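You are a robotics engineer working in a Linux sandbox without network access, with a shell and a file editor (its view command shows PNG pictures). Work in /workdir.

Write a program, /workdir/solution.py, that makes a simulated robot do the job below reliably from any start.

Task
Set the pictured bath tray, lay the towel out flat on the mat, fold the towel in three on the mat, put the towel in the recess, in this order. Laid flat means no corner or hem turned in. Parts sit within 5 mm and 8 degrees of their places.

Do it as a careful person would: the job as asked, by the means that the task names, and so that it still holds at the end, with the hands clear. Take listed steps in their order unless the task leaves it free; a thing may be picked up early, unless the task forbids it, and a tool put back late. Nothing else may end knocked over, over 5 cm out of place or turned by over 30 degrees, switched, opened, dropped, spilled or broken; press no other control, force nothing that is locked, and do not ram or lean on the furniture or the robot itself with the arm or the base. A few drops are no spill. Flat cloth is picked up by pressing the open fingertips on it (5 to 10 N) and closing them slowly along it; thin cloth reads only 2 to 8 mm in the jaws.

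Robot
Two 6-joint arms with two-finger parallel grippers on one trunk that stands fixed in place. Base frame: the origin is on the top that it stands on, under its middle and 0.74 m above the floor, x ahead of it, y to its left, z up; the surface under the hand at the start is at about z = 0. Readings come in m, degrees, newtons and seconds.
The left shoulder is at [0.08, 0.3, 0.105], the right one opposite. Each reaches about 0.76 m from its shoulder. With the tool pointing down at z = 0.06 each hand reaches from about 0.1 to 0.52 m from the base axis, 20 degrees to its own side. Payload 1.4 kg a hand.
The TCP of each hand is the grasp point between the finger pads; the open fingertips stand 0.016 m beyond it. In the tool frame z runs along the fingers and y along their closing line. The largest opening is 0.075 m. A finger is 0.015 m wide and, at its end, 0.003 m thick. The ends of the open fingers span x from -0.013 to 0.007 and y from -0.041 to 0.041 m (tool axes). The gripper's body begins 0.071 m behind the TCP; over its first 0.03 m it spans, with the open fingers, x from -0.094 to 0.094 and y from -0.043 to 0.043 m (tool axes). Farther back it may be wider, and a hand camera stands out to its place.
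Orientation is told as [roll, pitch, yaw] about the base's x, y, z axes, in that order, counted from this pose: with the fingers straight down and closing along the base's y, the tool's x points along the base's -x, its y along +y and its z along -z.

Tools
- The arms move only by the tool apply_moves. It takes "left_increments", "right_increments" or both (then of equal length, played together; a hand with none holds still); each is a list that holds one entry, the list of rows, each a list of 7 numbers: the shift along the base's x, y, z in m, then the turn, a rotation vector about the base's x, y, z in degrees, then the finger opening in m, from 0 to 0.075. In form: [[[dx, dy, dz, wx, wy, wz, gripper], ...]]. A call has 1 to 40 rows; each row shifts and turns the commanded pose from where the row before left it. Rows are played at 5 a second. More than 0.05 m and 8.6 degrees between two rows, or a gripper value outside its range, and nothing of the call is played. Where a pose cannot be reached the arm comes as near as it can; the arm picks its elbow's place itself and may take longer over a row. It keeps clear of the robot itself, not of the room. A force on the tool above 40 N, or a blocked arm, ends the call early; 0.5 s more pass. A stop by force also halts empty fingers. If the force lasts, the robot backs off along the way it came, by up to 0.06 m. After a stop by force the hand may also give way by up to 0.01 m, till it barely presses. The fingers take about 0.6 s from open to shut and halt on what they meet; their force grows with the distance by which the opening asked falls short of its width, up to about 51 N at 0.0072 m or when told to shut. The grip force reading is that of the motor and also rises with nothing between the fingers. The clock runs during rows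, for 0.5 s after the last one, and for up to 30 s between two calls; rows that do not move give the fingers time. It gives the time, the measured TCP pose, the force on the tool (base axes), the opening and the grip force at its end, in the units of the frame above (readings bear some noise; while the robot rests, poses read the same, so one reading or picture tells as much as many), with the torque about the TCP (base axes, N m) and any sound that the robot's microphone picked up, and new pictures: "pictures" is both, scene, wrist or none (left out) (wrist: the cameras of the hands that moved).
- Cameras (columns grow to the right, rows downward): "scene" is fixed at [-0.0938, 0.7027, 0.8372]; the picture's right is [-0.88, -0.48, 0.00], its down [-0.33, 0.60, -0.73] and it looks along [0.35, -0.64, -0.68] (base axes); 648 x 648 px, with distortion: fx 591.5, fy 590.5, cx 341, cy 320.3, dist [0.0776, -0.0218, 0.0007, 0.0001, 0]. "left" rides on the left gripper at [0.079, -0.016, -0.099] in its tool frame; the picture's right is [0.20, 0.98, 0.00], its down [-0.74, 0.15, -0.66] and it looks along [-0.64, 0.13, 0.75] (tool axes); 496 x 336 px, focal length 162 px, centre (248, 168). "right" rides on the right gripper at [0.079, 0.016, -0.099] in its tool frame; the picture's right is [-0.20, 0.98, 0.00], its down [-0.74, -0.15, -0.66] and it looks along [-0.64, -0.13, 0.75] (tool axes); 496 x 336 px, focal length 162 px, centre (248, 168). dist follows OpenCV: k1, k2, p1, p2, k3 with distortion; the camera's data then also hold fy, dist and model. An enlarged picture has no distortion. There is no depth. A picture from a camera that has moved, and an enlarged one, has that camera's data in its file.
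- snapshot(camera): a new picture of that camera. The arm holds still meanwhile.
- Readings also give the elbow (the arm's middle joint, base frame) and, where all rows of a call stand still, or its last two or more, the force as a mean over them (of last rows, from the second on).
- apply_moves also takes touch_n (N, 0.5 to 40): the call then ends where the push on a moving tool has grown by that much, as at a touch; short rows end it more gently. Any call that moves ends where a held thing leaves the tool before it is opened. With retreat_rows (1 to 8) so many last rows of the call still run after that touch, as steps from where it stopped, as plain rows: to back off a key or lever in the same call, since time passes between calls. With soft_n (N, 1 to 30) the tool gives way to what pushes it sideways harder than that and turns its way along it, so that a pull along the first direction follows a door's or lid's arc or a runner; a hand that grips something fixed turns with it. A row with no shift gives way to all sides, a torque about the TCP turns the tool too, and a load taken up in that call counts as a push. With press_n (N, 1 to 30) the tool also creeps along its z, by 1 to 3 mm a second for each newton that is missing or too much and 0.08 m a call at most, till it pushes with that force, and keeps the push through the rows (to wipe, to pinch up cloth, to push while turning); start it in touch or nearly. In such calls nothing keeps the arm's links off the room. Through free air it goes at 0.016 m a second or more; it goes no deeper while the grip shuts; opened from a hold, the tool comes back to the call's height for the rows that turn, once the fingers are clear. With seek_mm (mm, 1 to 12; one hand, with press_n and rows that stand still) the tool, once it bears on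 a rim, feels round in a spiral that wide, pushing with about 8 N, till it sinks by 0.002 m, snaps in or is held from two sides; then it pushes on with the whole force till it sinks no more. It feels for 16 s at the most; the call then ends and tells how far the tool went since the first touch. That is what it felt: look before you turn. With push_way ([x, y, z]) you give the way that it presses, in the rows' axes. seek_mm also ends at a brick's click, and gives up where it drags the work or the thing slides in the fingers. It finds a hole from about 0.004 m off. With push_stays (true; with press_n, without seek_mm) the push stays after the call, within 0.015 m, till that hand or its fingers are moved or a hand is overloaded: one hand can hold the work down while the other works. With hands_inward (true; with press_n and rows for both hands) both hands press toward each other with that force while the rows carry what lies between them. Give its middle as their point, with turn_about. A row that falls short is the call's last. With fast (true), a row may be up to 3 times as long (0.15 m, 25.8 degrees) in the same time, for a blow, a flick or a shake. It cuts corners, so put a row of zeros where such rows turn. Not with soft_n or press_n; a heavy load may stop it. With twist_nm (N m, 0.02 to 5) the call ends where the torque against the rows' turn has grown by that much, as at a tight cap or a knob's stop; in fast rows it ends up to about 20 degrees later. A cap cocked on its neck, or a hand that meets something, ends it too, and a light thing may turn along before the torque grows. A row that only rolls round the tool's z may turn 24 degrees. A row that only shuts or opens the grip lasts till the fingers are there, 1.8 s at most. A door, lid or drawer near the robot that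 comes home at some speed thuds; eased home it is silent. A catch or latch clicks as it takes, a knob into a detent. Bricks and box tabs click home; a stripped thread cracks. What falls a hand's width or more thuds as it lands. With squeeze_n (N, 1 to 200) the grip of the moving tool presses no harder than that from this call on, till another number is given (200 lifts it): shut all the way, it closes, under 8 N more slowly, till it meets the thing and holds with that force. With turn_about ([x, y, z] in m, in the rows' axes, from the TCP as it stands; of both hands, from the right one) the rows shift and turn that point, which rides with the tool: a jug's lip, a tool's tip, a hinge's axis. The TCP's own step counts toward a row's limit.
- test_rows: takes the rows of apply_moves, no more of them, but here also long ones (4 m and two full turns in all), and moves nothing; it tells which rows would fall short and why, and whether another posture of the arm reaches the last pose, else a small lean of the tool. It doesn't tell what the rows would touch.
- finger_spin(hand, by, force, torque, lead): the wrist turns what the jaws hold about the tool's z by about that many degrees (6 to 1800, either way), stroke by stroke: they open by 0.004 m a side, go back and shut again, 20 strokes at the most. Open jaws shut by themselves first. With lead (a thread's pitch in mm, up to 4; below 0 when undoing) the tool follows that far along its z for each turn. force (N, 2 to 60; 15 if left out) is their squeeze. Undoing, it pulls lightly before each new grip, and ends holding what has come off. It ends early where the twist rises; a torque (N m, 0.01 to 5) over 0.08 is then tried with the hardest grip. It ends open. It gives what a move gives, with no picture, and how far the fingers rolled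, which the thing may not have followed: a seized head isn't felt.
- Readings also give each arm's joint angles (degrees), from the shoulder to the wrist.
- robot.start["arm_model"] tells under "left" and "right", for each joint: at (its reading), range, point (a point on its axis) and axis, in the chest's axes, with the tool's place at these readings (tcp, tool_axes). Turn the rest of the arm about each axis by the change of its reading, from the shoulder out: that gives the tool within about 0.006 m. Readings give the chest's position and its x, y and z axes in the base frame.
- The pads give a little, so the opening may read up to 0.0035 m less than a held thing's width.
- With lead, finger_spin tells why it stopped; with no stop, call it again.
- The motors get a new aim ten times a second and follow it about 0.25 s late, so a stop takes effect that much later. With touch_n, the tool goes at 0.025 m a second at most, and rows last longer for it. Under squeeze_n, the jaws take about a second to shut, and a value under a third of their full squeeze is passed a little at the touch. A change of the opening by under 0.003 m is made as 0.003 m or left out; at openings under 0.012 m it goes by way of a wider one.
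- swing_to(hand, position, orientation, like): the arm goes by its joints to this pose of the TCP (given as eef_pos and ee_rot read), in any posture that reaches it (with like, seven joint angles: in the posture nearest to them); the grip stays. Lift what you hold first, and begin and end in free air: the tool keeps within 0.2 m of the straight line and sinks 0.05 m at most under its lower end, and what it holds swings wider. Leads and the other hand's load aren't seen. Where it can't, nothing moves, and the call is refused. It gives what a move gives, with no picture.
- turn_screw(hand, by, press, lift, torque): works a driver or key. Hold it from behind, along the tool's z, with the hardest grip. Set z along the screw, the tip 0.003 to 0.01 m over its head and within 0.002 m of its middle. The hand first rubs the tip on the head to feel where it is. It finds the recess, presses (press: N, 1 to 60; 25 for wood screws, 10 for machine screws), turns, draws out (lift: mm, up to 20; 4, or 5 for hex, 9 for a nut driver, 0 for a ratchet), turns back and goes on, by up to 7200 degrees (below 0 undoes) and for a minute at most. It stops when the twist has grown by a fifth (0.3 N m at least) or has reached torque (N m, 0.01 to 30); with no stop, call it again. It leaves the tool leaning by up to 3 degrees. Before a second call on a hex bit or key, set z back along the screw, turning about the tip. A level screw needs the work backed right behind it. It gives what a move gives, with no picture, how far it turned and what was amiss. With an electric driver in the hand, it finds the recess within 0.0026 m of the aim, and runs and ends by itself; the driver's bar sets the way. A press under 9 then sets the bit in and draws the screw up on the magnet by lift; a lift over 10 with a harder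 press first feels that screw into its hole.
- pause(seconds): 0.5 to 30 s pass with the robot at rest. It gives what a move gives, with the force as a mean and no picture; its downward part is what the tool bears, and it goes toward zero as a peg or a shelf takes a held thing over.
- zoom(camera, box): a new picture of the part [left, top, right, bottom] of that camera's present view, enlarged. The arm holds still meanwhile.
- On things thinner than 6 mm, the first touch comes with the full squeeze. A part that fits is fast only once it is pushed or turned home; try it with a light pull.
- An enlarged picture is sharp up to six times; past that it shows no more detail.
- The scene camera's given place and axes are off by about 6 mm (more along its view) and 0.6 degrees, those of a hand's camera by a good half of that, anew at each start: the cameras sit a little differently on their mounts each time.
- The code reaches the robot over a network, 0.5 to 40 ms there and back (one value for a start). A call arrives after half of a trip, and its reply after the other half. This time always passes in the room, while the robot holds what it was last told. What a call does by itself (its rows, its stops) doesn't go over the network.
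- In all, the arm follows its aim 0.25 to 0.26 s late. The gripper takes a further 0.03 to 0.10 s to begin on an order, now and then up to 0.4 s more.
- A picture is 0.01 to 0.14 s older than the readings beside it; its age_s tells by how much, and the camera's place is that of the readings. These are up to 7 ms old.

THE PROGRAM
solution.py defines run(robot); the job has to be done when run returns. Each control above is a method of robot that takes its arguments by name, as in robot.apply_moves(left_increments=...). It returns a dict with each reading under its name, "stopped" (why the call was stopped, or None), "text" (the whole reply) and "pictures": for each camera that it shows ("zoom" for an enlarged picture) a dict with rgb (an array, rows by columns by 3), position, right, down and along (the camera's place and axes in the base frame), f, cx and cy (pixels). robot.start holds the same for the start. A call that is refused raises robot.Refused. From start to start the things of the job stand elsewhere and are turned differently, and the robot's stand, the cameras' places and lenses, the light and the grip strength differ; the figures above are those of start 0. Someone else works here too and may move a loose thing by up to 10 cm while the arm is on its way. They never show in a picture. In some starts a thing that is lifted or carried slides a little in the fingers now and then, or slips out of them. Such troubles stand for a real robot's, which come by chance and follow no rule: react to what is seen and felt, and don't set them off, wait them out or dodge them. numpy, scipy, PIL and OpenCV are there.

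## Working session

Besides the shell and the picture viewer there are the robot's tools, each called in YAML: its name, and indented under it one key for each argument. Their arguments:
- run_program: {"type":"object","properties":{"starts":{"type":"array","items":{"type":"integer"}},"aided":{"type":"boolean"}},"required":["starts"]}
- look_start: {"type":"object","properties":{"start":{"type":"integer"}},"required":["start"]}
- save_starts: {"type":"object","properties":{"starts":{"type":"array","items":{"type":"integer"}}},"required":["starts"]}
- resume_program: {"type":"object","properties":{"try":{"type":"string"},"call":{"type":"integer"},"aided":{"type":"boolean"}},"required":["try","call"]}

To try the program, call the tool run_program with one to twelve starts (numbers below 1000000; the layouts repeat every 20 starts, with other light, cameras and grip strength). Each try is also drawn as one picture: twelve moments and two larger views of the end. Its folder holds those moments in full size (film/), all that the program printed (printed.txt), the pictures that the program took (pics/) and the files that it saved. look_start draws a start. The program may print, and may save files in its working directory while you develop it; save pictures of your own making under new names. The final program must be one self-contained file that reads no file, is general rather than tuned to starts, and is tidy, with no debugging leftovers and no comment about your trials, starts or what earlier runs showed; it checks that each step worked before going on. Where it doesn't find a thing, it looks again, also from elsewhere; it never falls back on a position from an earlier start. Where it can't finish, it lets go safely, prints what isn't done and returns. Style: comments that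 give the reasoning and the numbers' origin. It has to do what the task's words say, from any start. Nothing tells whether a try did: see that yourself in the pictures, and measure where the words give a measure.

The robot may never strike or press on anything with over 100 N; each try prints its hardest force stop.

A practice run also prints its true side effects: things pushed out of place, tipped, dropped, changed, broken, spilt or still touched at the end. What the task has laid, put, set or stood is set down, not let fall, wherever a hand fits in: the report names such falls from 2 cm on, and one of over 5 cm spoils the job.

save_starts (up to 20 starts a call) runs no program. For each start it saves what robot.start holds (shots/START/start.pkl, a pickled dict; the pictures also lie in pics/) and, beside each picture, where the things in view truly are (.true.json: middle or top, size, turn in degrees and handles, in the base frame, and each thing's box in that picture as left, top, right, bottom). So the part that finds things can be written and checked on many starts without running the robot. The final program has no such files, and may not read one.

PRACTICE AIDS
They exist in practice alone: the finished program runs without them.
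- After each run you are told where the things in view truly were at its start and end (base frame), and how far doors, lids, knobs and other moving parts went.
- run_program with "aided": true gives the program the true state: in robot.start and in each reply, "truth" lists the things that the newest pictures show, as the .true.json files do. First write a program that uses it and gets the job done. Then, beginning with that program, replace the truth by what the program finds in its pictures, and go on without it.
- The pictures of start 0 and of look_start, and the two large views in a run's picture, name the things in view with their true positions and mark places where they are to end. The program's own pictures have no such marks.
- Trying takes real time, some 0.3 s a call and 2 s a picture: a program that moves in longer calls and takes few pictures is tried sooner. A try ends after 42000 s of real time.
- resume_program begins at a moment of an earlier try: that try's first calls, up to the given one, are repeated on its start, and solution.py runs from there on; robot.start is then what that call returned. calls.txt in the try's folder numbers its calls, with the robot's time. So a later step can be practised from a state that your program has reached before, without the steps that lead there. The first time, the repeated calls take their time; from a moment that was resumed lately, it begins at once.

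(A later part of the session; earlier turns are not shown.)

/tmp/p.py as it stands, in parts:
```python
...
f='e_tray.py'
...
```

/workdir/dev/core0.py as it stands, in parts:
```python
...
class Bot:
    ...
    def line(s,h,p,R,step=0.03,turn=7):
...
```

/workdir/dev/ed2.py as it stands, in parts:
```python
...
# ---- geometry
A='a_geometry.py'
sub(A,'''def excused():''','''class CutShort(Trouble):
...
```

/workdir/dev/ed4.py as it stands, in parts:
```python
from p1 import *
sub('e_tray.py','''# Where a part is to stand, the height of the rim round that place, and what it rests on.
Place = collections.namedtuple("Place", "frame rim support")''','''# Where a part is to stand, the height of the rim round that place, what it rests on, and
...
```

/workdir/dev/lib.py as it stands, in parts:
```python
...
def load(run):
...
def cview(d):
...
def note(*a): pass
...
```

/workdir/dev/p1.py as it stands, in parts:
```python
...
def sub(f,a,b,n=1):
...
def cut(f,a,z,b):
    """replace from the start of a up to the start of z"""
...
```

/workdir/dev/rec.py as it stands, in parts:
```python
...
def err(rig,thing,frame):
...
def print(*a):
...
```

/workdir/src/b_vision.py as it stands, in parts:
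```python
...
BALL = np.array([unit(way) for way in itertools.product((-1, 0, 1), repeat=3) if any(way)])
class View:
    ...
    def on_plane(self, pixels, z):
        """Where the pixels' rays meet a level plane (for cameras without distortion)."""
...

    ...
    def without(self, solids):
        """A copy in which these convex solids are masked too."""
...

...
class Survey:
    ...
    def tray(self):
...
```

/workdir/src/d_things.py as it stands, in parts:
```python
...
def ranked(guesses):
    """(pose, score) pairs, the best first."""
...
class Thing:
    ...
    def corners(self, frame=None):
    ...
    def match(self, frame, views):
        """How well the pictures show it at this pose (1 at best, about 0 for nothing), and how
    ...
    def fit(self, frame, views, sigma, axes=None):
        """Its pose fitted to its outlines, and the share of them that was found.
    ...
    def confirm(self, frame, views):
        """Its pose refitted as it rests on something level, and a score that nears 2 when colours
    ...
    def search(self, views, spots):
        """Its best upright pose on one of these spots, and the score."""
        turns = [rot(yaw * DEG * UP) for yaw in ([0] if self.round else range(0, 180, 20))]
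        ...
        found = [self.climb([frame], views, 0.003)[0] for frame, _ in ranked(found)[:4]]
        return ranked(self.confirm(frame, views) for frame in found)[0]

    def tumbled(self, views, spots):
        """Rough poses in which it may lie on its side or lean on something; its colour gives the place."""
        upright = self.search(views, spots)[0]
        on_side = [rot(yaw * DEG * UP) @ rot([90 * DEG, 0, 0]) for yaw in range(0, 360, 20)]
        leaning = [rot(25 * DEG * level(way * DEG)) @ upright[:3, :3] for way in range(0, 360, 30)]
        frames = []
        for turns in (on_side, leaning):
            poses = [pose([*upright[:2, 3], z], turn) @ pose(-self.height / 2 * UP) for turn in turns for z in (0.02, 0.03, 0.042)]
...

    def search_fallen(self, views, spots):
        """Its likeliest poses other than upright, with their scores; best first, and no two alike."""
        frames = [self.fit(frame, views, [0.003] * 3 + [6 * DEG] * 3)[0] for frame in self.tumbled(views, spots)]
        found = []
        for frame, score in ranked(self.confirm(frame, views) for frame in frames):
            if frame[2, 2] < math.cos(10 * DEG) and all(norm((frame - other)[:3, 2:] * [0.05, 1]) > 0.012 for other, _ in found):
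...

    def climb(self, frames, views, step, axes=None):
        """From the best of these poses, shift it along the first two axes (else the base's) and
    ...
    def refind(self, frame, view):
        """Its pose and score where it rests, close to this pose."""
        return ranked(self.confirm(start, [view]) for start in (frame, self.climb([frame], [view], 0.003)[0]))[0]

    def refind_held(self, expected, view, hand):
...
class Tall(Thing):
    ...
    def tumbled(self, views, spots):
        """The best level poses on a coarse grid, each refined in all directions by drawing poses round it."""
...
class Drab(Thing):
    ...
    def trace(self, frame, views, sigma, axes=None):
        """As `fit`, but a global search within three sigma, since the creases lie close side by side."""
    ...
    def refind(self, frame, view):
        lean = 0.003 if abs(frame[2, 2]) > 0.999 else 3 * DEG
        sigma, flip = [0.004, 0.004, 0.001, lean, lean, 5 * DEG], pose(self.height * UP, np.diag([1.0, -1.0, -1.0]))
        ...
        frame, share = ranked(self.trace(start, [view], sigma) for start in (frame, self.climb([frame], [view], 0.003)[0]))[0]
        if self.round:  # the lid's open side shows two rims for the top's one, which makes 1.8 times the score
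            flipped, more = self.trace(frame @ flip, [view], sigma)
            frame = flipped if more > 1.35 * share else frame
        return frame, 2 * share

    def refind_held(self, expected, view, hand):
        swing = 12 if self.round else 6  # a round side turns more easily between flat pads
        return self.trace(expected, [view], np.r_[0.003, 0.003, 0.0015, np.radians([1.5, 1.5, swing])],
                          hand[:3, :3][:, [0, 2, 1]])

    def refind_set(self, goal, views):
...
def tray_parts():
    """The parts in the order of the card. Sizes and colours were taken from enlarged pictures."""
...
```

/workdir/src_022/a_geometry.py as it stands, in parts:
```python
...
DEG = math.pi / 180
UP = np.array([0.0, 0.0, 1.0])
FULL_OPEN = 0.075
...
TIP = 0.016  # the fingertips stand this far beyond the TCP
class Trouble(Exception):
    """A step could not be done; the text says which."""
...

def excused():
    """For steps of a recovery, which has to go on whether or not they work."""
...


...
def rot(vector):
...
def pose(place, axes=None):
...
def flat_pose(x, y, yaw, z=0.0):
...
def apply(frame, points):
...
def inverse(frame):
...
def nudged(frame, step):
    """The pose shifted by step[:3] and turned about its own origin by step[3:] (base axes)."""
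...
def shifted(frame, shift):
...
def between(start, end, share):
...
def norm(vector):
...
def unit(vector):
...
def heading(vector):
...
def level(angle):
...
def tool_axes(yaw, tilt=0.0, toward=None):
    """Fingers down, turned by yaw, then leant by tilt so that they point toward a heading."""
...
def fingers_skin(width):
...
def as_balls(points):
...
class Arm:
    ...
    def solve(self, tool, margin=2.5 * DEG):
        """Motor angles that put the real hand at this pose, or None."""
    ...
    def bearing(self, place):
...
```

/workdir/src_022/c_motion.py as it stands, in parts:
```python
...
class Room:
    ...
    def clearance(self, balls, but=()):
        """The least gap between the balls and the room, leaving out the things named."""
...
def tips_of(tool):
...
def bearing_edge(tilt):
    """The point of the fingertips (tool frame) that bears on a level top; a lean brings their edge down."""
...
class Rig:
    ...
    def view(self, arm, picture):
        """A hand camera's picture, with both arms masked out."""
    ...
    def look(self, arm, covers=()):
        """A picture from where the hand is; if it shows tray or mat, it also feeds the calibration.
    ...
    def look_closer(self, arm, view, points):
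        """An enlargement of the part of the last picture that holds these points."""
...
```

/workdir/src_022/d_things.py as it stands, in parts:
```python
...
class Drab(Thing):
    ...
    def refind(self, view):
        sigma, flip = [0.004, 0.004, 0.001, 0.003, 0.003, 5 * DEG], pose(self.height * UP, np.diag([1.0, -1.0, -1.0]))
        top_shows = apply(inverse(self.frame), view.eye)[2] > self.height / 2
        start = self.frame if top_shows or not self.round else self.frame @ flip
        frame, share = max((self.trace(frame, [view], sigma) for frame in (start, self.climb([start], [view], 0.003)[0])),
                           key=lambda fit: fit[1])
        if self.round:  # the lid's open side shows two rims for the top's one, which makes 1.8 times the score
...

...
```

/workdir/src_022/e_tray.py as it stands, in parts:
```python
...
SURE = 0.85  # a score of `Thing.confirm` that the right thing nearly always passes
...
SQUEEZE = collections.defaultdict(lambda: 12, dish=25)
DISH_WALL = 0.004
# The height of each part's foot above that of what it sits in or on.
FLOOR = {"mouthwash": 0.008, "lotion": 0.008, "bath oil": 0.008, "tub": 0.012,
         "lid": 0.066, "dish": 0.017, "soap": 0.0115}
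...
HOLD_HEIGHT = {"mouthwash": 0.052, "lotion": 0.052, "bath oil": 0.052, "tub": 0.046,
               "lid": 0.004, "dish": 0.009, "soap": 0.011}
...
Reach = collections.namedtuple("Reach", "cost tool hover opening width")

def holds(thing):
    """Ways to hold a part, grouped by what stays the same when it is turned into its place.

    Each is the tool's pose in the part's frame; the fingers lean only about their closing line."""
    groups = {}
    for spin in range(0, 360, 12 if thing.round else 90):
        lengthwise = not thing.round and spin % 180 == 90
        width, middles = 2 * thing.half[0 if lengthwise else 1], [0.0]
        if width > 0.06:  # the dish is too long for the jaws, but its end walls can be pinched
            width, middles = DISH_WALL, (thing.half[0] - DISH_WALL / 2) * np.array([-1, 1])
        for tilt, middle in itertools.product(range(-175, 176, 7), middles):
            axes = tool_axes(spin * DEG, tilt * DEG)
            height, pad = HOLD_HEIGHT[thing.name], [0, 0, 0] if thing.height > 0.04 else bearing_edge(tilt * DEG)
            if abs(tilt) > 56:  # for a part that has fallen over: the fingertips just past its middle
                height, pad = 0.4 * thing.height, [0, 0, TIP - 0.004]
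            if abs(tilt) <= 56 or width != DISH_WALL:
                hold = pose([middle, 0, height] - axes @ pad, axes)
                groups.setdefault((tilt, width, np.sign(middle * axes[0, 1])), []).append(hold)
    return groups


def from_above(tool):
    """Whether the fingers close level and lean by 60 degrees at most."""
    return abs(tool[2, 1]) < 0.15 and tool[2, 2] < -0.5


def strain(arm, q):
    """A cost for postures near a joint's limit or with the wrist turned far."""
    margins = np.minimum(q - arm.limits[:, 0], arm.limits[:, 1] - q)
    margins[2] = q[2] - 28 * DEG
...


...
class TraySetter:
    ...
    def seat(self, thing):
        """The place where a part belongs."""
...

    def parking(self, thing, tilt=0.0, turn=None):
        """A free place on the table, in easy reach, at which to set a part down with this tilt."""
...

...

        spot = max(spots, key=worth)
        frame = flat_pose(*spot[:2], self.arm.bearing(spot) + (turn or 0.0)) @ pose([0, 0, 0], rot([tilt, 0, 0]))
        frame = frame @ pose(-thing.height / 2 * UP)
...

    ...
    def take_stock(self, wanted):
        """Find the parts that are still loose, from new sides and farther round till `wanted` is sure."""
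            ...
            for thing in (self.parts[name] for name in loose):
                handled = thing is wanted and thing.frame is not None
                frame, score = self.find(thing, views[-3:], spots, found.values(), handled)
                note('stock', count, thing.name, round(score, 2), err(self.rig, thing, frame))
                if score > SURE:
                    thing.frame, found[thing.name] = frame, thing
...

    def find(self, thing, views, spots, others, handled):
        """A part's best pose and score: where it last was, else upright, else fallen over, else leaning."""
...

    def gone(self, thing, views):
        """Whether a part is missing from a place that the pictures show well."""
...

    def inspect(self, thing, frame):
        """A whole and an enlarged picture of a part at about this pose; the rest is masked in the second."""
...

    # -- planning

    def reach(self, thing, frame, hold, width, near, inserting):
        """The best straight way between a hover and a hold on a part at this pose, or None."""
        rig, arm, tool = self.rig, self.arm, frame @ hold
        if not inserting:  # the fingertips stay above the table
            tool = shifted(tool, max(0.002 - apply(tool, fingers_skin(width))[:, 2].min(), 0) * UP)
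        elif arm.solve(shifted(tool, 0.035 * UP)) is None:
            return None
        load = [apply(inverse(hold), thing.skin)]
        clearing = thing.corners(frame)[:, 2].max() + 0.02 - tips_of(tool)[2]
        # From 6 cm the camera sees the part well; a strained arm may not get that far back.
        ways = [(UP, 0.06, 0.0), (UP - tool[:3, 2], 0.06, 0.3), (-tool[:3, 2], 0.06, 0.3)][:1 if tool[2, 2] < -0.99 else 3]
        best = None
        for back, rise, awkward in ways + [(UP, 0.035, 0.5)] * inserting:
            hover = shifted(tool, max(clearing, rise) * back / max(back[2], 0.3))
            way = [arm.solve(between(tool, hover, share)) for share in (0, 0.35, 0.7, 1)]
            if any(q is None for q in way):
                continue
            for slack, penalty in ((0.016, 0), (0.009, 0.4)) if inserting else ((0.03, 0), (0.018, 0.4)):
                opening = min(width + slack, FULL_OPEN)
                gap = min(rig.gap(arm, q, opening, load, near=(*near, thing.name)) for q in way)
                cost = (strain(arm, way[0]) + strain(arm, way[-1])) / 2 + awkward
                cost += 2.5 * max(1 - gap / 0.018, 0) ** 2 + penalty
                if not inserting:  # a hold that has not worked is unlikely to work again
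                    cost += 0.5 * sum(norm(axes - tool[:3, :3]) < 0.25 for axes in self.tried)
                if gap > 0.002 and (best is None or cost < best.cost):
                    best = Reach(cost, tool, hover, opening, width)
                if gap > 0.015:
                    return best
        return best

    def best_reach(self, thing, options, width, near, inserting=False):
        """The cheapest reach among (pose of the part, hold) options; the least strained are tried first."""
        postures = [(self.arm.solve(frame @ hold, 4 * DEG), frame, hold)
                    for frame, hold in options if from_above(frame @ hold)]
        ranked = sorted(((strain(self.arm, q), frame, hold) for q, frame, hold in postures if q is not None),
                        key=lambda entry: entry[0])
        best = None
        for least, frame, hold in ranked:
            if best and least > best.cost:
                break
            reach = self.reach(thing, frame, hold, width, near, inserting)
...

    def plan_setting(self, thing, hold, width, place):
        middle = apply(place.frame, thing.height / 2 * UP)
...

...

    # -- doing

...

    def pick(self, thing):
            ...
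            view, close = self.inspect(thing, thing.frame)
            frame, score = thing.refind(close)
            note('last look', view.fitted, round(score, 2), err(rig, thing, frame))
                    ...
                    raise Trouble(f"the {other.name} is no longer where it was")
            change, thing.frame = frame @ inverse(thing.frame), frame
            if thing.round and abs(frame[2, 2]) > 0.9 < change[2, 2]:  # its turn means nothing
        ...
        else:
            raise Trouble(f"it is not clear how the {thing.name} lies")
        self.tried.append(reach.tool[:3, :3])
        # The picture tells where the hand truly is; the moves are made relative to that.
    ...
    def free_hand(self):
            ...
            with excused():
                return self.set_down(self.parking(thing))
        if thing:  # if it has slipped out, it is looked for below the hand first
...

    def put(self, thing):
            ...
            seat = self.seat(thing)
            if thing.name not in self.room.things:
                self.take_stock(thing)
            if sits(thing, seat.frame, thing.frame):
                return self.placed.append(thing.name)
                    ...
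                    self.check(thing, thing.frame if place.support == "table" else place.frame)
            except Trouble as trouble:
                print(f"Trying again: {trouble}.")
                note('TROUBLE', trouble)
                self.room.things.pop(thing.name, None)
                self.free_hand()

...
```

View /workdir/v/s.png

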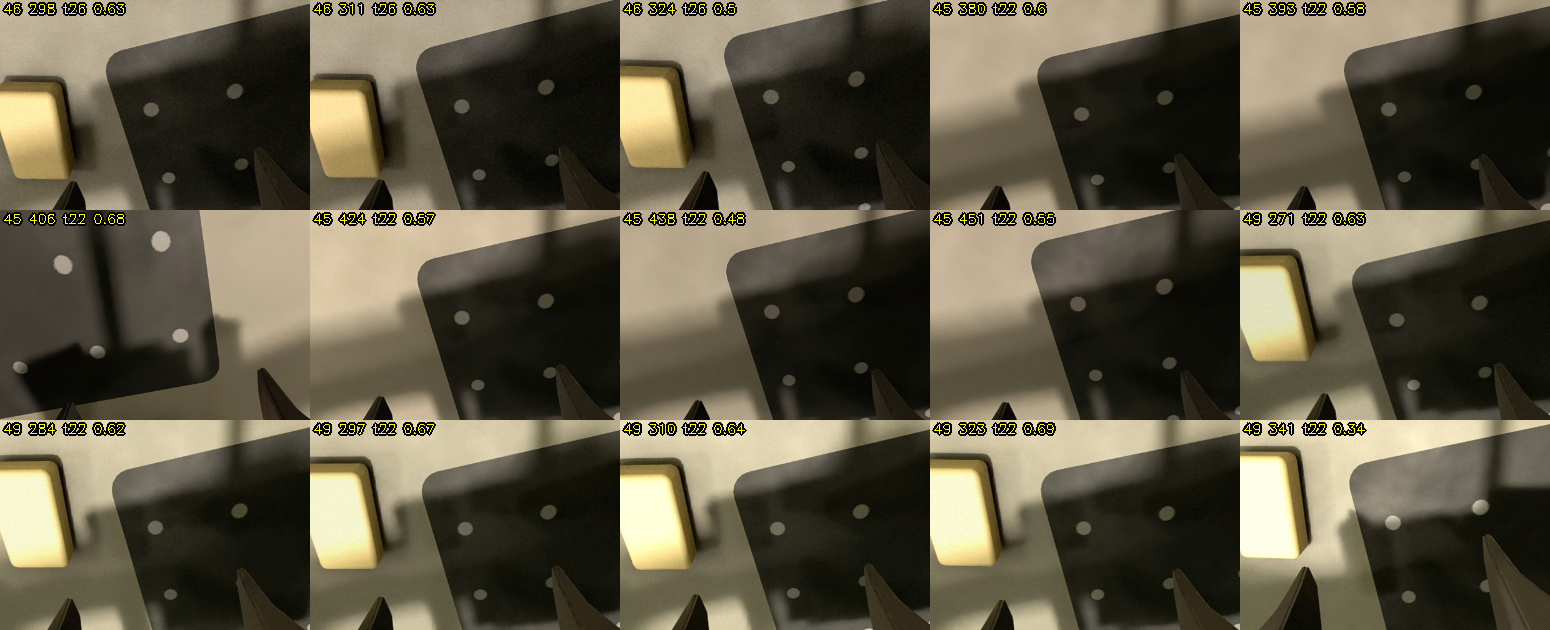

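```bash
cd /workdir/dev; cat > t101.py <<'E'
from lib import *
L=[d for i in(0,1) for d in pickle.load(open(f'last022_{i}.pkl','rb'))];P={t.name:t for t in tray_parts()};rng=np.random.default_rng(1)
nm=sys.argv[1];th=P[nm]
def e(f,T): return '%d/%d'%(1000*norm((f-T)[:3,3]),min(math.acos(np.clip(f[2,2],-1,1)),math.acos(np.clip(-f[2,2],-1,1)))/DEG)
for d in L:
    if d['name']!=nm or d['tilt']>5 or float(d['line'].split()[5])<1.2: continue
    v=cview(d);T=flat_pose(*d['centre'][:2],d['yaw'],d['centre'][2]-th.height/2);T,s0=th.trace(T,[v],[.003,.003,.002,.003,.003,.05])
    w=rng.uniform(0,6.3);M=T@pose(th.height/2*UP);f=nudged(M,np.r_[.008*unit(v.eye-M[:3,3])*rng.choice([-1,1])+rng.normal(size=3)*.003,18*DEG*level(w)+rng.normal()*5*DEG*UP])@pose(-th.height/2*UP)
    t=time.process_time();a,s1=th.trace(f,[v],[.004,.004,.001,.003,.003,.09]);b,s2=th.trace(f,[v],[.004,.004,.005,.16,.16,.09]);b2,s22=th.trace(b,[v],[.002]*3+[.06]*3)
    g=th.fit(f,[v],[.005]*3+[.16]*3)[0];c,s3=th.trace(g,[v],[.003]*3+[.09]*3)
    print(d['run'][-2:],'true %.2f | narrow %.2f | wide %.2f %s again %.2f %s | fit %s trace %.2f %s'%(s0,s1,s2,e(b,T),s22,e(b2,T),e(g,T),s3,e(c,T)),'%.1fs'%(time.process_time()-t))
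E
python3 t101.py dish > o0 2>&1 & python3 t101.py lid > o1 2>&1; wait; cat o0 o1; grep -E "dish" ../runs/022_start45/notes.txt | sed -n '/DROP dish/,$p' | head -12 | cut -c1-120
```

```text
40 true 1.16 | narrow 0.61 | wide 1.07 0/0 again 1.17 0/0 | fit 4/16 trace 0.97 2/5 2.1s
40 true 1.07 | narrow 0.65 | wide 0.93 1/2 again 1.07 0/0 | fit 6/7 trace 1.00 0/0 1.8s
42 true 0.95 | narrow 0.53 | wide 0.91 0/0 again 1.01 0/0 | fit 1/0 trace 1.00 0/0 1.6s
42 true 1.06 | narrow 0.61 | wide 1.00 0/1 again 1.10 0/0 | fit 3/0 trace 1.09 0/0 1.8s
42 true 1.08 | narrow 0.77 | wide 0.95 2/2 again 1.08 0/0 | fit 5/9 trace 1.02 0/0 2.2s
46 true 0.94 | narrow 0.61 | wide 0.83 1/0 again 0.94 0/1 | fit 1/7 trace 0.92 0/1 2.1s
48 true 1.13 | narrow 0.70 | wide 1.08 0/0 again 1.14 0/0 | fit 2/11 trace 1.06 0/0 2.1s
48 true 0.99 | narrow 0.70 | wide 0.88 0/0 again 1.00 0/0 | fit 4/20 trace 0.84 2/10 2.1s
50 true 1.10 | narrow 0.56 | wide 1.01 0/2 again 1.18 0/1 | fit 1/0 trace 1.18 0/1 2.1s
50 true 1.11 | narrow 0.57 | wide 1.06 0/1 again 1.18 0/0 | fit 1/0 trace 1.17 0/1 2.1s
50 true 1.08 | narrow 0.35 | wide 0.95 0/0 again 1.14 0/0 | fit 5/2 trace 1.11 0/0 2.2s
50 true 1.10 | narrow 0.69 | wide 0.99 0/0 again 1.10 0/0 | fit 2/15 trace 0.97 2/4 2.2s
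43 true 1.09 | narrow 0.59 | wide 0.97 0/0 again 1.10 0/0 | fit 13/2 trace 1.03 13/2 2.2s
43 true 1.07 | narrow 0.76 | wide 0.99 1/1 again 1.10 1/2 | fit 17/29 trace 0.76 15/19 1.9s
45 true 0.95 | narrow 0.55 | wide 0.81 0/2 again 0.96 0/2 | fit 3/19 trace 0.77 2/5 2.2s
47 true 1.15 | narrow 0.62 | wide 1.09 0/0 again 1.16 0/0 | fit 4/9 trace 1.10 0/0 2.2s
47 true 1.06 | narrow 0.68 | wide 0.99 0/0 again 1.08 0/0 | fit 2/10 trace 1.01 0/0 2.2s
49 true 0.94 | narrow 0.56 | wide 0.75 1/1 again 0.93 0/0 | fit 3/17 trace 0.81 0/1 1.9s
49 true 0.94 | narrow 0.58 | wide 0.86 0/1 again 0.94 0/0 | fit 18/8 trace 0.69 13/0 2.1s
51 true 1.03 | narrow 0.72 | wide 0.93 0/1 again 1.04 0/1 | fit 2/10 trace 0.98 0/0 2.1s
51 true 1.14 | narrow 0.64 | wide 1.05 0/0 again 1.14 0/0 | fit 1/18 trace 0.98 2/4 2.2s
48 true 1.04 | narrow 0.75 | wide 0.90 7/30 again 0.95 7/30 | fit 2/5 trace 1.10 0/2 1.4s
45 true 1.13 | narrow 0.45 | wide 1.09 0/1 again 1.19 0/2 | fit 1/3 trace 1.17 0/2 0.9s
45 true 1.25 | narrow 0.45 | wide 1.14 1/1 again 1.26 0/0 | fit 0/3 trace 1.26 0/0 0.9s
51 true 1.06 | narrow 0.55 | wide 1.03 1/1 again 1.11 0/1 | fit 3/11 trace 1.05 1/1 1.0s
51 true 1.09 | narrow 0.62 | wide 1.00 1/3 again 1.14 0/2 | fit 2/16 trace 1.05 0/2 1.3s
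[367 748s] DROP dish 28/31 [ 192. -357.   54.]
[375 758s] stock 3 dish 1.21 err(-77,-273,-15) tilt 0/22 yaw -60
[377 767s] stock 4 dish 1.08 err(-77,-273,-14) tilt 0/22 yaw -60
[377 767s] LIES dish [0.203, -0.383, 0.024] 22 -120.0 age 1
[377 767s] pick plan dish 0.2 tilt 0 0.075 tray face 0 to 0
[380 780s] TROUBLE the dish is no longer where it was
[388 794s] stock 3 dish 1.04 err(-77,-274,-14) tilt 0/22 yaw -60
[390 801s] stock 4 dish 0.99 err(-78,-274,-14) tilt 0/22 yaw -60
[390 801s] LIES dish [0.203, -0.383, 0.024] 22 -120.0 age 1
[390 801s] pick plan dish 0.2 tilt 0 0.075 tray face 0 to 0
[393 813s] TROUBLE the dish is no longer where it was
[401 828s] stock 3 dish 0.95 err(-77,-274,-14) tilt 0/22 yaw -61
```

```bash
cd /workdir/dev; python3 - <<'E'
from p1 import *
f='d_things.py'
sub(f,'''        """Its best upright pose on one of these spots, and the score."""''','''        """Its likeliest upright poses on these spots, with their scores."""''')
sub(f,'''        return ranked(self.confirm(frame, views) for frame in found)[0]
''','''        return ranked(self.confirm(frame, views) for frame in found)
''')
cut(f,'''    def tumbled(self, views, spots):
        """Rough poses''','    def search_fallen','''    def tumbled(self, views, spots):
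        """Rough poses in which it may lie on its side; its colour gives the place, even if taken as upright."""
        turns = [rot(yaw * DEG * UP) @ rot([90 * DEG, 0, 0]) for yaw in range(0, 360, 20)]
        return [self.climb([pose(frame[:3, 3] + self.half[1] * UP - turn @ self.mark, turn) for turn in turns], views, 0.004)[0]
                for frame, _ in self.search(views, spots)[:2]]

''')
sub(f,'''        return ranked(self.confirm(start, [view]) for start in (frame, self.climb([frame], [view], 0.003)[0]))[0]
''','''        best = ranked(self.confirm(start, [view]) for start in (frame, self.climb([frame], [view], 0.003)[0]))[0]
        if best[1] < 1.3:  # it may be leaning on something
            frame, score = self.confirm(self.fit(best[0], [view], [0.004] * 3 + [8 * DEG] * 3)[0], [view])
            best = ranked([best, (frame, score - 0.15)])[0]
        return best
''')
cut(f,'''        lean = 0.003 if abs''','''        if self.round:  # the lid's open''','''        sigma, flip = [0.004, 0.004, 0.001, 0.003, 0.003, 5 * DEG], pose(self.height * UP, np.diag([1.0, -1.0, -1.0]))
        if self.round and apply(inverse(frame), view.eye)[2] < self.height / 2:
            frame = frame @ flip
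        frame, share = ranked(self.trace(start, [view], sigma) for start in (frame, self.climb([frame], [view], 0.003)[0]))[0]
''')
sub(f,'''            flipped, more = self.trace(frame @ flip, [view], sigma)
            frame = flipped if more > 1.35 * share else frame
        return frame, 2 * share
''','''            flipped, more = self.trace(frame @ flip, [view], sigma)
            if more > max(1.35 * share, 1):
                return flipped, 2 * more
        if share < 0.85:  # it may be leaning on something; so free a fit finds a fifth of its creases anywhere
            rough, _ = self.trace(frame, [view], [0.004, 0.004, 0.005, 9 * DEG, 9 * DEG, 5 * DEG])
            leaning, more = self.trace(rough, [view], [0.002] * 3 + [3.5 * DEG] * 3)
            frame, share = ranked([(frame, share), (leaning, more - 0.2)])[0]
        return frame, 2 * share
''')
E
cat > t102.py <<'E'
from lib import *
L=[d for i in(0,1) for d in pickle.load(open(f'last022_{i}.pkl','rb'))];P={t.name:t for t in tray_parts()};rng=np.random.default_rng(1)
for d in L[int(sys.argv[1])::2]:
    th=P[d['name']];v=cview(d);old=float(d['line'].split()[5])
    if d['tilt']<5 and old>1.3 and d['name'] not in('dish','lid'): continue
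    if d['name']=='dish' and d['tilt']>5: c=v.on_plane(v.centre*0+v.size/2,.009);f=flat_pose(c[0],c[1],1.)
    elif d['tilt']>5:
        fr=[pose(d['centre'],rot(y*DEG*UP)@rot([d['tilt']*DEG,0,0]))@pose(-th.height/2*UP) for y in range(0,360,6)];f=max(fr,key=lambda f:th.match(f,[v])[0]+(th.fit(f,[v],[.002]*3+[.03]*3)[1] if d['name']=='lotion' else 0))
    else: f=flat_pose(*d['centre'][:2],d['yaw'],d['centre'][2]-th.height/2)
    g,s=th.refind(f,v);print(d['name'][:5],d['tilt'],'old %.2f new %.2f'%(old,s),'%d/%d;'%(1000*norm(apply(g,th.height/2*UP)-d['centre']),math.acos(np.clip(g[2,2],-1,1))/DEG))
E
python3 t102.py 0 > o0 2>&1 & python3 t102.py 1 > o1 2>&1; wait; sort o0 o1 | tr '\n' ' '
```

```text
bath  90 old 1.44 new 1.45 0/89; bath  90 old 1.44 new 1.47 1/89; bath  90 old 1.47 new 1.45 1/89; bath  90 old 1.49 new 1.43 1/90; bath  90 old 1.54 new 1.69 1/89; bath  90 old 1.55 new 1.60 0/90; bath  90 old 1.63 new 1.60 1/90; dish 0 old 0.36 new -0.03 0/0; dish 0 old 0.42 new -0.00 0/0; dish 0 old 0.42 new -0.02 0/0; dish 0 old 0.43 new -0.00 0/0; dish 0 old 0.43 new -0.06 0/0; dish 0 old 0.69 new -0.01 0/0; dish 0 old 0.74 new -0.00 0/0; dish 0 old 1.74 new 1.89 3/0; dish 0 old 1.79 new 1.88 0/0; dish 0 old 1.90 new 1.88 0/0; dish 0 old 1.91 new 1.88 0/0; dish 0 old 1.95 new 2.06 1/0; dish 0 old 1.98 new 1.88 3/0; dish 0 old 2.03 new 2.02 3/0; dish 0 old 2.04 new 1.96 2/0; dish 0 old 2.05 new 2.07 1/0; dish 0 old 2.06 new 2.18 1/0; dish 0 old 2.08 new 2.07 3/0; dish 0 old 2.08 new 2.08 2/0; dish 0 old 2.14 new 2.08 1/0; dish 0 old 2.20 new 2.14 1/0; dish 0 old 2.22 new 2.14 0/0; dish 0 old 2.22 new 2.19 0/0; dish 0 old 2.22 new 2.26 0/0; dish 0 old 2.25 new 2.17 1/0; dish 0 old 2.25 new 2.27 1/0; dish 0 old 2.30 new 2.29 2/0; dish 0 old 2.33 new 2.27 2/0; dish 22 old 0.34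 new 0.21 307/0; dish 22 old 0.48 new 0.16 284/0; dish 22 old 0.55 new 0.15 284/0; dish 22 old 0.57 new 0.23 276/0; dish 22 old 0.58 new 0.13 280/0; dish 22 old 0.60 new 0.30 289/0; dish 22 old 0.62 new 0.28 314/0; dish 22 old 0.63 new 0.26 313/0; dish 22 old 0.64 new 0.32 308/0; dish 22 old 0.67 new 0.33 310/0; dish 22 old 0.68 new 0.37 285/0; dish 22 old 0.69 new 0.28 309/0; dish 26 old 0.50 new 0.22 312/0; dish 26 old 0.63 new 0.26 313/0; dish 26 old 0.63 new 0.31 320/0; lid 0 old 2.06 new 1.92 3/0; lid 0 old 2.14 new 2.10 2/0; lid 0 old 2.22 new 2.12 1/0; lid 0 old 2.32 new 2.20 3/0; lid 0 old 2.53 new 2.49 1/0; lid 180 old 0.20 new 2.34 2/179; lid 180 old 1.14 new 3.61 2/179; lid 180 old 1.58 new 2.83 2/179; lid 180 old 1.62 new 2.85 2/179; lid 180 old 1.92 new 3.56 2/179; lid 180 old 1.93 new 3.19 4/179; lid 180 old 1.96 new 3.53 3/179; lid 180 old 1.97 new 3.44 4/179; lid 180 old 1.99 new 3.32 2/179; lid 180 old 2.11 new 3.53 2/179; lid 90 old 2.00 new 3.27 2/90; lid 90 old 2.54 new 3.79 1/90; lotio 0 old 0.98 new 0.95 0/0; lotio 0 old 1.15 new 1.25 3/0; lotio 0 old 1.17 new 1.18 1/0; lotio 0 old 1.22 new 1.23 1/0; lotio 0 old 1.27 new 1.26 1/0; lotio 0 old 1.29 new 1.24 4/2; lotio 20 old 1.21 new 1.37 1/20; lotio 90 old 0.84 new 1.07 2/89; lotio 90 old 1.20 new 1.13 2/89; lotio 90 old 1.21 new 1.40 1/90; lotio 90 old 1.56 new 1.50 1/90; mouth 90 old 1.34 new 1.38 0/90; mouth 90 old 1.36 new 1.43 2/89; mouth 90 old 1.45 new 1.44 1/89; mouth 90 old 1.46 new 1.45 1/89; mouth 90 old 1.46 new 1.46 6/90; mouth 90 old 1.47 new 1.54 1/89; mouth 90 old 1.48 new 1.47 1/89; mouth 90 old 1.53 new 1.58 3/90; mouth 90 old 1.58 new 1.66 3/90; soap 0 old 1.24 new 1.92 1/0; soap 180 old 1.88 new 1.88 0/179; tub 0 old 0.00 new 0.39 0/0; tub 0 old 0.01 new 0.00 0/0; 
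```

```bash
cd /workdir/dev; python3 - <<'E'
from p1 import *
f='e_tray.py'
cut(f,'def holds(thing):','def strain(','''def holds(thing):
    """Ways to hold a part, grouped by what stays the same when it is turned into its place.

    Each is the tool's pose in the part's frame; the fingers lean only about their closing line.
    The groups' keys are the lean in degrees, the width held, and a cost for a less sure hold."""
    groups = {}
    for spin, tilt in itertools.product(range(0, 360, 12 if thing.round else 90), range(-175, 176, 7)):
        axes, lengthwise = tool_axes(spin * DEG, tilt * DEG), not thing.round and spin % 180 == 90
        width, height = 2 * thing.half[0 if lengthwise else 1], HOLD_HEIGHT[thing.name]
        pad = [0, 0, 0] if isinstance(thing, Tall) else bearing_edge(tilt * DEG)
        spots = [(0.0, height, width, 0.5 * lengthwise)]
        if width > 0.06:  # the dish is too long for the jaws, but its end walls can be pinched
            spots = [(side * (thing.half[0] - DISH_WALL / 2), height, DISH_WALL, 2.0) for side in (-1, 1) if abs(tilt) <= 56]
        elif abs(tilt) > 56:  # for a part that has fallen over: the fingertips just past its middle
            pad, spots = [0, 0, TIP - 0.004], [(0.0, 0.4 * thing.height, width, 0.5 * lengthwise)]
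            if isinstance(thing, Tall):  # or nearer an end, where a neighbour leaves more room
                spots += [(0.0, share * thing.height, width, cost) for share, cost in ((0.7, 0.4), (0.14, 0.6))]
        for middle, height, width, cost in spots:
            key = (tilt, width, cost, np.sign(middle * axes[0, 1]))
            groups.setdefault(key, []).append(pose([middle, 0, height] - axes @ pad, axes))
    return [(*key[:3], group) for key, group in groups.items()]


def from_above(tool):
    """Whether the fingers close within 30 degrees of level and lean by 60 degrees at most."""
    return abs(tool[2, 1]) < 0.5 and tool[2, 2] < -0.5


''')
cut(f,'''    def find(self, thing''','''    def gone(''','''    def find(self, thing, views, spots, others, closely):
        """A part's best pose and score: where it last was, else upright, else fallen over.

        From afar other things may look like it; `closely` tries the guesses on enlargements."""
        among_tall = [view.without([other.corners() for other in others if isinstance(other, Tall)]) for view in views]
        alone = [view.without([other.corners() for other in others]) for view in views]
        for other in others:
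            spots = spots[other.distance(spots + 0.025 * UP * closely) > 0.012]
        guesses = [] if thing.frame is None else [thing.confirm(thing.frame, alone)]
        last = guesses[0][1] if guesses else -math.inf
        if last < SURE + 0.4:
            guesses += [guess for guess in thing.search(alone, spots) if guess[1] > last + 0.3 * (last > SURE)]
        if ranked(guesses)[0][1] < SURE + 0.4 * closely:
            # It may lie on a flat part. The more poses are tried, the better some other thing fits, so these lose 0.25.
            frames = thing.tumbled(alone, spots) + (thing.tumbled(among_tall, spots) if closely else [])
            guesses += [(frame, score - 0.25) for frame, score in thing.sift_fallen(frames, among_tall)]
        if not closely:
            return ranked(guesses)[0]
        best = (None, -math.inf)
        for frame, score in ranked(guesses)[:4]:
            if score > 0.3 and best[1] < 1.3 and thing.match(frame, among_tall[-1:])[1] > 0.6:
                frame, score = thing.refind(frame, self.enlarge(views[-1], thing, frame, others))
                note('closely', thing.name, round(score, 2), err(self.rig, thing, frame))
                best = ranked([best, (frame, score - 0.1)])[0]
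        return best

''')
cut(f,'''    def inspect(self''','''    # -- planning''','''    def enlarge(self, view, thing, frame, others):
        """An enlargement of the last picture round a part at about this pose, with what stands before it masked."""
        close = self.rig.look_closer(self.arm, view, (thing.corners(frame)[::5, None] + 0.022 * BALL[::5]).reshape(-1, 3))
        distance = norm(apply(frame, thing.height / 2 * UP) - view.eye)
        return close.without([other.corners() for other in others
                              if other is not thing and norm(other.middle - view.eye) < distance - 0.03])

    def inspect(self, thing, frame):
        """A whole and an enlarged picture of a part at about this pose."""
        view = self.rig.look(self.arm, [thing.corners(frame)])
        return view, self.enlarge(view, thing, frame, self.room.things.values())

''')
sub(f,'''                handled = thing is wanted and thing.frame is not None
                frame, score = self.find(thing, views[-3:], spots, found.values(), handled)
                note('stock', count, thing.name, round(score, 2), err(self.rig, thing, frame))
''','''                closely = thing is wanted and (thing.frame is not None or count > 4)
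                frame, score = self.find(thing, views[-3:], spots, found.values(), closely)
                note('stock', count, thing.name, round(score, 2), frame is not None and err(self.rig, thing, frame))
''')
cut(f,'''    def reach(self, thing''','''    def plan_setting''','''    def reach(self, thing, frame, hold, width, near, inserting):
        """The best straight way between a hover and a hold on a part at this pose, or None."""
        rig, arm, tool = self.rig, self.arm, frame @ hold
        if not inserting:  # the fingertips stay above the table
            tool = shifted(tool, max(0.002 - apply(tool, fingers_skin(width))[:, 2].min(), 0) * UP)
        elif arm.solve(shifted(tool, 0.035 * UP)) is None:
            return None
        # How much wider than the part the fingers open, and what that costs.
        slacks = ((0.016, 0), (0.009, 0.4)) if inserting else ((0.03, 0), (0.018, 0.4), (0.009, 1.2))
        near, there = (*near, thing.name), arm.solve(tool)
        if there is None or rig.gap(arm, there, width + slacks[-1][0], near=near) < 0.002:
            return None
        clearing = thing.corners(frame)[:, 2].max() + 0.02 - tips_of(tool)[2]
        # From 6 cm the camera sees the part well; a strained arm may not get that far back.
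        ways = [(UP, 0.06, 0.0), (UP - tool[:3, 2], 0.06, 0.3), (-tool[:3, 2], 0.06, 0.3)][:1 if tool[2, 2] < -0.99 else 3]
        best = None
        for back, rise, awkward in ways + [(UP, 0.035, 0.5)] * inserting:
            hover = shifted(tool, max(clearing, rise) * back / max(back[2], 0.3))
            way = [there] + [arm.solve(between(tool, hover, share)) for share in (0.35, 0.7, 1)]
            if any(q is None for q in way):
                continue
            # A part that is lifted straight up comes free of whatever it touches.
            load = [apply(inverse(hold), thing.skin)] if inserting or back is not UP else []
            for slack, penalty in slacks:
                opening = min(width + slack, FULL_OPEN)
                gap = min(rig.gap(arm, q, opening, load, near=near) for q in way)
                cost = (strain(arm, way[0]) + strain(arm, way[-1])) / 2 + 2 * abs(tool[2, 1]) + awkward
                cost += 2.5 * max(1 - gap / 0.018, 0) ** 2 + penalty
                if not inserting:  # a hold that has not worked is unlikely to work again
                    cost += 0.5 * sum(norm(axes - tool[:3, :3]) < 0.25 for axes in self.tried)
                if gap > 0.002 and (best is None or cost < best.cost):
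                    best = Reach(cost, tool, hover, opening, width)
                if gap > 0.015:
                    return best
        return best

    def best_reach(self, thing, options, width, near, inserting=False, limit=math.inf):
        """The cheapest reach below a limit among (pose of the part, hold) options; the least strained go first."""
        postures = [(self.arm.solve(frame @ hold, 4 * DEG), frame, hold)
                    for frame, hold in options if from_above(frame @ hold)]
        bounds = [(strain(self.arm, q) + 2 * abs((frame @ hold)[2, 1]), frame, hold) for q, frame, hold in postures if q is not None]
        best = None
        for least, frame, hold in sorted(bounds, key=lambda entry: entry[0]):
            reach = least <= limit and self.reach(thing, frame, hold, width, near, inserting)
            if reach and reach.cost < limit:
                best, limit = reach, reach.cost
        return best

''')
cut(f,'''    def plan_setting''','''    # -- doing''','''    def plan_setting(self, thing, hold, width, place, limit=math.inf):
        middle = apply(place.frame, thing.height / 2 * UP)
        options = [(pose(middle, rot(turn * DEG * UP)) @ shifted(place.frame, -middle) @ flat_pose(0, 0, spin * DEG), hold)
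                   for turn in range(0, 360, 12 if place.any_turn else 360)
                   for spin in range(0, 360, 12 if thing.round else 180)]
        return self.best_reach(thing, options, width, ("table", "tray", place.support), True, limit)

    def plan_picking(self, thing, place):
        """The best reach for the part among those that can also set it down at the place, or None."""
        inset = thing.corners()[:, 2].min() > 0.003 and not isinstance(thing, Tall)
        near = ("table", "tray", "tub", "dish") if inset else ("table",)
        choices, least, best = [], math.inf, None
        for tilt, width, cost, group in holds(thing):
            # Upright fingers give the surest hold.
            leans = [abs(abs(tilt) * DEG - math.acos(np.clip(frame[2, 2], -1, 1))) for frame in (thing.frame, place.frame)]
            # A camera that sees lid or dish nearly edge-on cannot tell their distance well enough to fit them.
            edge_on = tilt > 30 and isinstance(thing, Drab) and place.support != "table"
            if max(leans) < 60 * DEG and not edge_on:
                choices.append((cost + sum(leans) / (90 * DEG), width, group))
        for cost, width, group in sorted(choices, key=lambda choice: choice[0]):
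            picking = cost < least and self.best_reach(thing, [(thing.frame, hold) for hold in group], width, near, limit=least - cost)
            setting = picking and self.plan_setting(thing, group[0], width, place, least - cost - picking.cost)
            if setting:
                least, best = cost + picking.cost + setting.cost, picking
        return best

    def stopovers(self, thing, spot, place):
        """Ways to park a part on its present side from which it can be taken on to this place.

        The hand leans most easily toward and away from the arm's foot, so those turns come first."""
        parked, turns = copy.copy(thing), range(0, 360 if thing.face == 90 * DEG else 30 if thing.round else 180, 30)
        for turn in sorted(np.radians(turns), key=lambda turn: round(abs(math.sin(turn - thing.face)), 3)):
            stop = self.parking(thing, spot, thing.face, turn)
            parked.frame = stop.frame
            if self.plan_picking(parked, place):
                yield stop

    def plan(self, thing):
        """Where a part goes next and the reach for it: its own place if one hold suits both ends, else the table.

        A fallen part is put down there leaning so little that it tips onto its next side."""
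        if reach := self.plan_picking(thing, place := self.seat(thing)):
            return place, reach
        spot = self.free_spot(thing)
        if thing.face:  # on its side it stands only within 14 degrees, as the lid's weight is in its top
            tilt = math.atan2(thing.half[1], thing.height / 2) / 2 if thing.face == 90 * DEG else 96 * DEG
            if reach := self.plan_picking(thing, place := self.parking(thing, spot, tilt)):
                return place, reach
        if self.plan_picking(thing, self.parking(thing, spot, thing.face)):
            for stop in self.stopovers(thing, spot, place):
                if reach := self.plan_picking(thing, stop):
                    return stop, reach
        raise OutOfReach(f"the {thing.name} is out of reach")

''')
cut(f,'''    def parking(self''','''        frame = flat_pose(*spot[:2]''','''    def free_spot(self, thing):
        """A spot on the table with room round it, at a distance at which the hand can lean far both ways."""
        spots = self.spots(wide=False)[::7]
        spots = spots[abs(np.linalg.norm(spots - self.arm.foot, axis=1) - PARK[0]) < PARK[1]]

        def worth(spot):  # 8 cm of room are enough; beyond that, near the tray is better
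            room = self.room.clearance(as_balls([spot + 0.01 * UP]), ("table", thing.name))
            return min(room, 0.08) - 0.05 * norm(spot - self.rig.survey.tray[:3, 3])

        return max(spots, key=worth)

    def parking(self, thing, spot, tilt=0.0, turn=None):
        """The place at which a part rests on this spot with a tilt, and a turn against the arm's bearing."""
''')
sub(f,'self.set_down(self.parking(thing))','self.set_down(self.parking(thing, self.free_spot(thing)))')
sub(f,'DISH_WALL = 0.004\n','DISH_WALL = 0.004\nPARK = [0.33, 0.07]\n')
sub(f,'frame, score = thing.refind(close)','frame, score = thing.refind(thing.frame, close)')
cut(f,'''            change, thing.frame = frame @ inverse''','''        else:
            raise Trouble(f"it is not clear''','''            if thing.round:  # its turn about its own axis means nothing
                frame = frame @ flat_pose(0, 0, -heading((inverse(thing.frame) @ frame)[:3, 0]))
            change, tipped = frame @ inverse(thing.frame), frame[:3, 2] @ thing.frame[:3, 2] < math.cos(7 * DEG)
            thing.frame, tool, hover = frame, change @ reach.tool, change @ reach.hover
            if not tipped and (norm(tool[:3, 3] - reach.tool[:3, 3]) < 0.012 or not looks_left):
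                break
''')
sub(f,'''            if thing.name not in self.room.things:
                self.take_stock(thing)
''','''            if looked := thing.name not in self.room.things:
                self.take_stock(thing)
''')
sub(f,'''            except Trouble as trouble:
                print(f"Trying again''','''            except Trouble as trouble:
                if looked and isinstance(trouble, OutOfReach):  # there may be more room once the others are in
                    raise
                print(f"Trying again''')
sub('a_geometry.py','''def excused():''','''class OutOfReach(Trouble):
    """The hand has no way to take a part as it lies."""


def excused():''')
f='d_things.py'
sub(f,'''    def search_fallen(self, views, spots):
        """Its likeliest poses other than upright, with their scores; best first, and no two alike."""
        frames = [self.fit(frame, views, [0.003] * 3 + [6 * DEG] * 3)[0] for frame in self.tumbled(views, spots)]
        found = []
''','''    def sift_fallen(self, frames, views):
        """Such rough poses, freely fitted and with their scores; no two alike, and none upright."""
        frames, found = [self.fit(frame, views, [0.003] * 3 + [6 * DEG] * 3)[0] for frame in frames], []
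''')
E
python3 t95.py 0 2 > o0 2>&1 & python3 t95.py 1 2 > o1 2>&1; wait; sort -n o0 o1
```

```text
0 mouth 0 [ 406. -423.   44.] ax 19 str 100 tray/0 c0.0 lean 14>14 3s
1 lotio 90 [ 391. -458.   15.] ax 166 str 100 tray/0 c1.7 lean 32>-55 0s
2 bath  90 [ 346. -312.   38.] ax 116 str 100 table/9 c2.0 lean -26>53 | tray/0 c0.0 lean 13>14 8s
3 tub 89 [ 418. -445.   21.] ax 108 str 100 table/13 c0.8 lean -25>49 | tray/0 c0.0 lean 6>7 9s
4 dish 0 [ 239. -361.   33.] ax 18 str 100 tray/0 c0.4 lean 0>0 0s
6 mouth 90 [ 353. -406.   14.] ax 160 str 94 table/90 c0.4 lean 6>5 | tray/0 c0.3 lean 33>-55 7s
7 lotio 90 [ 630. -451.   15.] ax 0 str 100 table/90 c0.2 lean 35>35 | table/9 c1.1 lean -25>53 | tray/0 c0.0 lean 13>14 20s
8 bath  92 [ 286. -330.   16.] ax -173 str 100 OUT 1s
9 tub 88 [ 641. -542.   21.] ax 72 str 100 table/90 c1.6 lean -2>0 | tray/0 c2.2 lean 28>-56 7s
10 mouth 75 [ 408. -395.   26.] ax 133 str 4 table/90 c0.6 lean -1>12 | tray/0 c0.4 lean 33>-55 14s
11 lotio 0 [ 534. -455.   44.] ax 18 str 68 tray/0 c0.3 lean 21>21 1s
12 bath  64 [ 329. -378.   31.] ax 102 str 39 tray/0 c1.9 lean 42>-21 3s
13 dish 0 [ 553. -541.    9.] ax 26 str 44 table/0 c0.1 lean 28>28 | tray/0 c0.0 lean 0>0 1s
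15 mouth 90 [ 452. -425.   15.] ax 27 str 100 table/90 c1.0 lean 33>35 | table/9 c0.7 lean -26>53 | tray/0 c0.0 lean 14>13 12s
16 lotio 92 [ 396. -306.   40.] ax 158 str 67 table/9 c1.7 lean 28>-53 | tray/0 c0.0 lean 7>7 5s
17 bath  92 [ 380. -447.   15.] ax -16 str 19 table/90 c2.4 lean 5>7 | table/9 c0.7 lean -26>53 | tray/0 c0.0 lean 0>0 15s
18 tub 91 [ 280. -322.   44.] ax 103 str 60 table/13 c0.9 lean -27>49 | tray/0 c0.0 lean 0>0 6s
19 dish 0 [ 218. -338.   33.] ax 13 str 95 tray/0 c0.1 lean 0>0 0s
21 mouth 93 [ 513. -291.   39.] ax 100 str 100 table/9 c2.0 lean -30>53 | tray/0 c0.0 lean 13>14 6s
22 lotio 92 [ 407. -408.   16.] ax 125 str 100 table/9 c3.1 lean 28>-53 | tray/0 c0.0 lean 14>14 8s
23 bath  92 [ 287. -410.   16.] ax 120 str 100 tray/0 c2.5 lean 34>-55 1s
24 tub 98 [ 363. -437.   34.] ax -144 str 100 table/13 c0.6 lean 34>-49 | tray/0 c0.0 lean 6>7 3s
25 mouth 90 [ 444. -405.   15.] ax 27 str 100 table/90 c1.0 lean 7>7 | tray/0 c1.3 lean -32>55 51s
26 lotio 0 [ 491. -559.   44.] ax 31 str 29 tray/0 c0.0 lean 28>27 1s
27 bath  90 [ 357. -403.   15.] ax 59 str 100 table/90 c1.2 lean -1>0 | tray/0 c0.2 lean 40>-49 8s
28 tub 0 [ 300. -500.   38.] ax 39 str 39 tray/0 c0.1 lean 0>0 0s
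30 dish 21 [ 192. -387.   20.] ax -81 str 94 tray/0 c2.7 lean -48>-27 3s
31 mouth 90 [ 420. -508.   16.] ax -24 str 47 table/90 c0.8 lean 7>7 | table/9 c3.4 lean -25>53 | tray/0 c0.0 lean 13>13 28s
32 lotio 90 [ 509. -505.   15.] ax -154 str 20 tray/0 c1.0 lean 39>-49 1s
33 bath  91 [ 276. -499.   15.] ax -101 str 55 tray/0 c0.9 lean 34>-56 1s
34 dish 27 [ 266. -377.   25.] ax -88 str 100 tray/0 c0.7 lean -17>6 1s
35 mouth 0 [ 420. -388.   44.] ax 13 str 100 tray/0 c0.2 lean 13>13 2s
36 lotio 92 [ 449. -293.   39.] ax 76 str 100 table/90 c3.9 lean 7>5 | tray/0 c0.3 lean 33>-55 16s
37 bath  91 [ 557. -455.   16.] ax 160 str 100 tray/0 c1.2 lean 32>-56 1s
38 tub 0 [ 331. -384.   38.] ax 17 str 100 tray/0 c0.3 lean 7>7 2s
39 dish 0 [ 250. -409.    9.] ax 29 str 100 tray/0 c1.4 lean 7>7 1s
41 mouth 90 [ 509. -327.   39.] ax 41 str 100 table/90 c1.3 lean 7>7 | tray/0 c0.8 lean -33>55 32s
42 lotio 83 [ 432. -398.   33.] ax 111 str 100 tray/0 c3.1 lean 38>-42 1s
43 bath  90 [ 302. -450.   15.] ax 70 str 100 table/9 c1.3 lean -26>53 | tray/0 c0.0 lean 6>7 3s
44 tub 0 [ 545. -467.   38.] ax 18 str 100 tray/0 c0.1 lean 28>28 1s
45 lid 180 [ 332. -436.    7.] ax -6 str 100 table/96 c1.1 lean 47>-36 | table/33 c1.5 lean -5>50 | tub/0 c0.0 lean 14>13 10s
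46 mouth 90 [ 440. -377.   15.] ax -161 str 100 table/90 c1.4 lean 12>12 | tray/0 c1.0 lean 32>-55 5s
47 lotio 91 [ 432. -296.   16.] ax -1 str 36 OUT 1s
48 bath  90 [ 402. -226.   38.] ax 86 str 81 table/9 c2.1 lean -26>53 | tray/0 c0.0 lean 0>0 4s
49 tub 47 [ 335. -283.   40.] ax 79 str 76 tray/0 c1.8 lean 19>-28 1s
50 dish 19 [ 248. -294.   26.] ax 158 str 100 tray/0 c0.6 lean -7>-20 0s
51 mouth 89 [ 424. -500.   15.] ax 5 str 67 table/90 c3.2 lean 7>7 | table/9 c1.1 lean -25>53 | tray/0 c0.0 lean 13>14 9s
52 lotio 91 [ 420. -330.   39.] ax 49 str 83 table/90 c1.5 lean -6>-7 | tray/0 c0.4 lean 33>-56 19s
53 dish 0 [ 318. -435.    9.] ax 27 str 49 tray/0 c0.2 lean 0>0 0s
54 mouth 92 [ 474. -383.   16.] ax 9 str 100 OUT 1s
55 lotio 0 [ 459. -336.   68.] ax 5 str 19 tray/0 c0.6 lean -14>-14 4s
56 bath  91 [ 310. -423.   15.] ax -163 str 65 tray/0 c1.1 lean 35>-55 1s
57 tub 0 [ 345. -386.   38.] ax 16 str 53 tray/0 c0.2 lean 7>7 1s
59 dish 0 [ 207. -412.    9.] ax 37 str 100 tray/0 c0.9 lean -7>-7 2s
```

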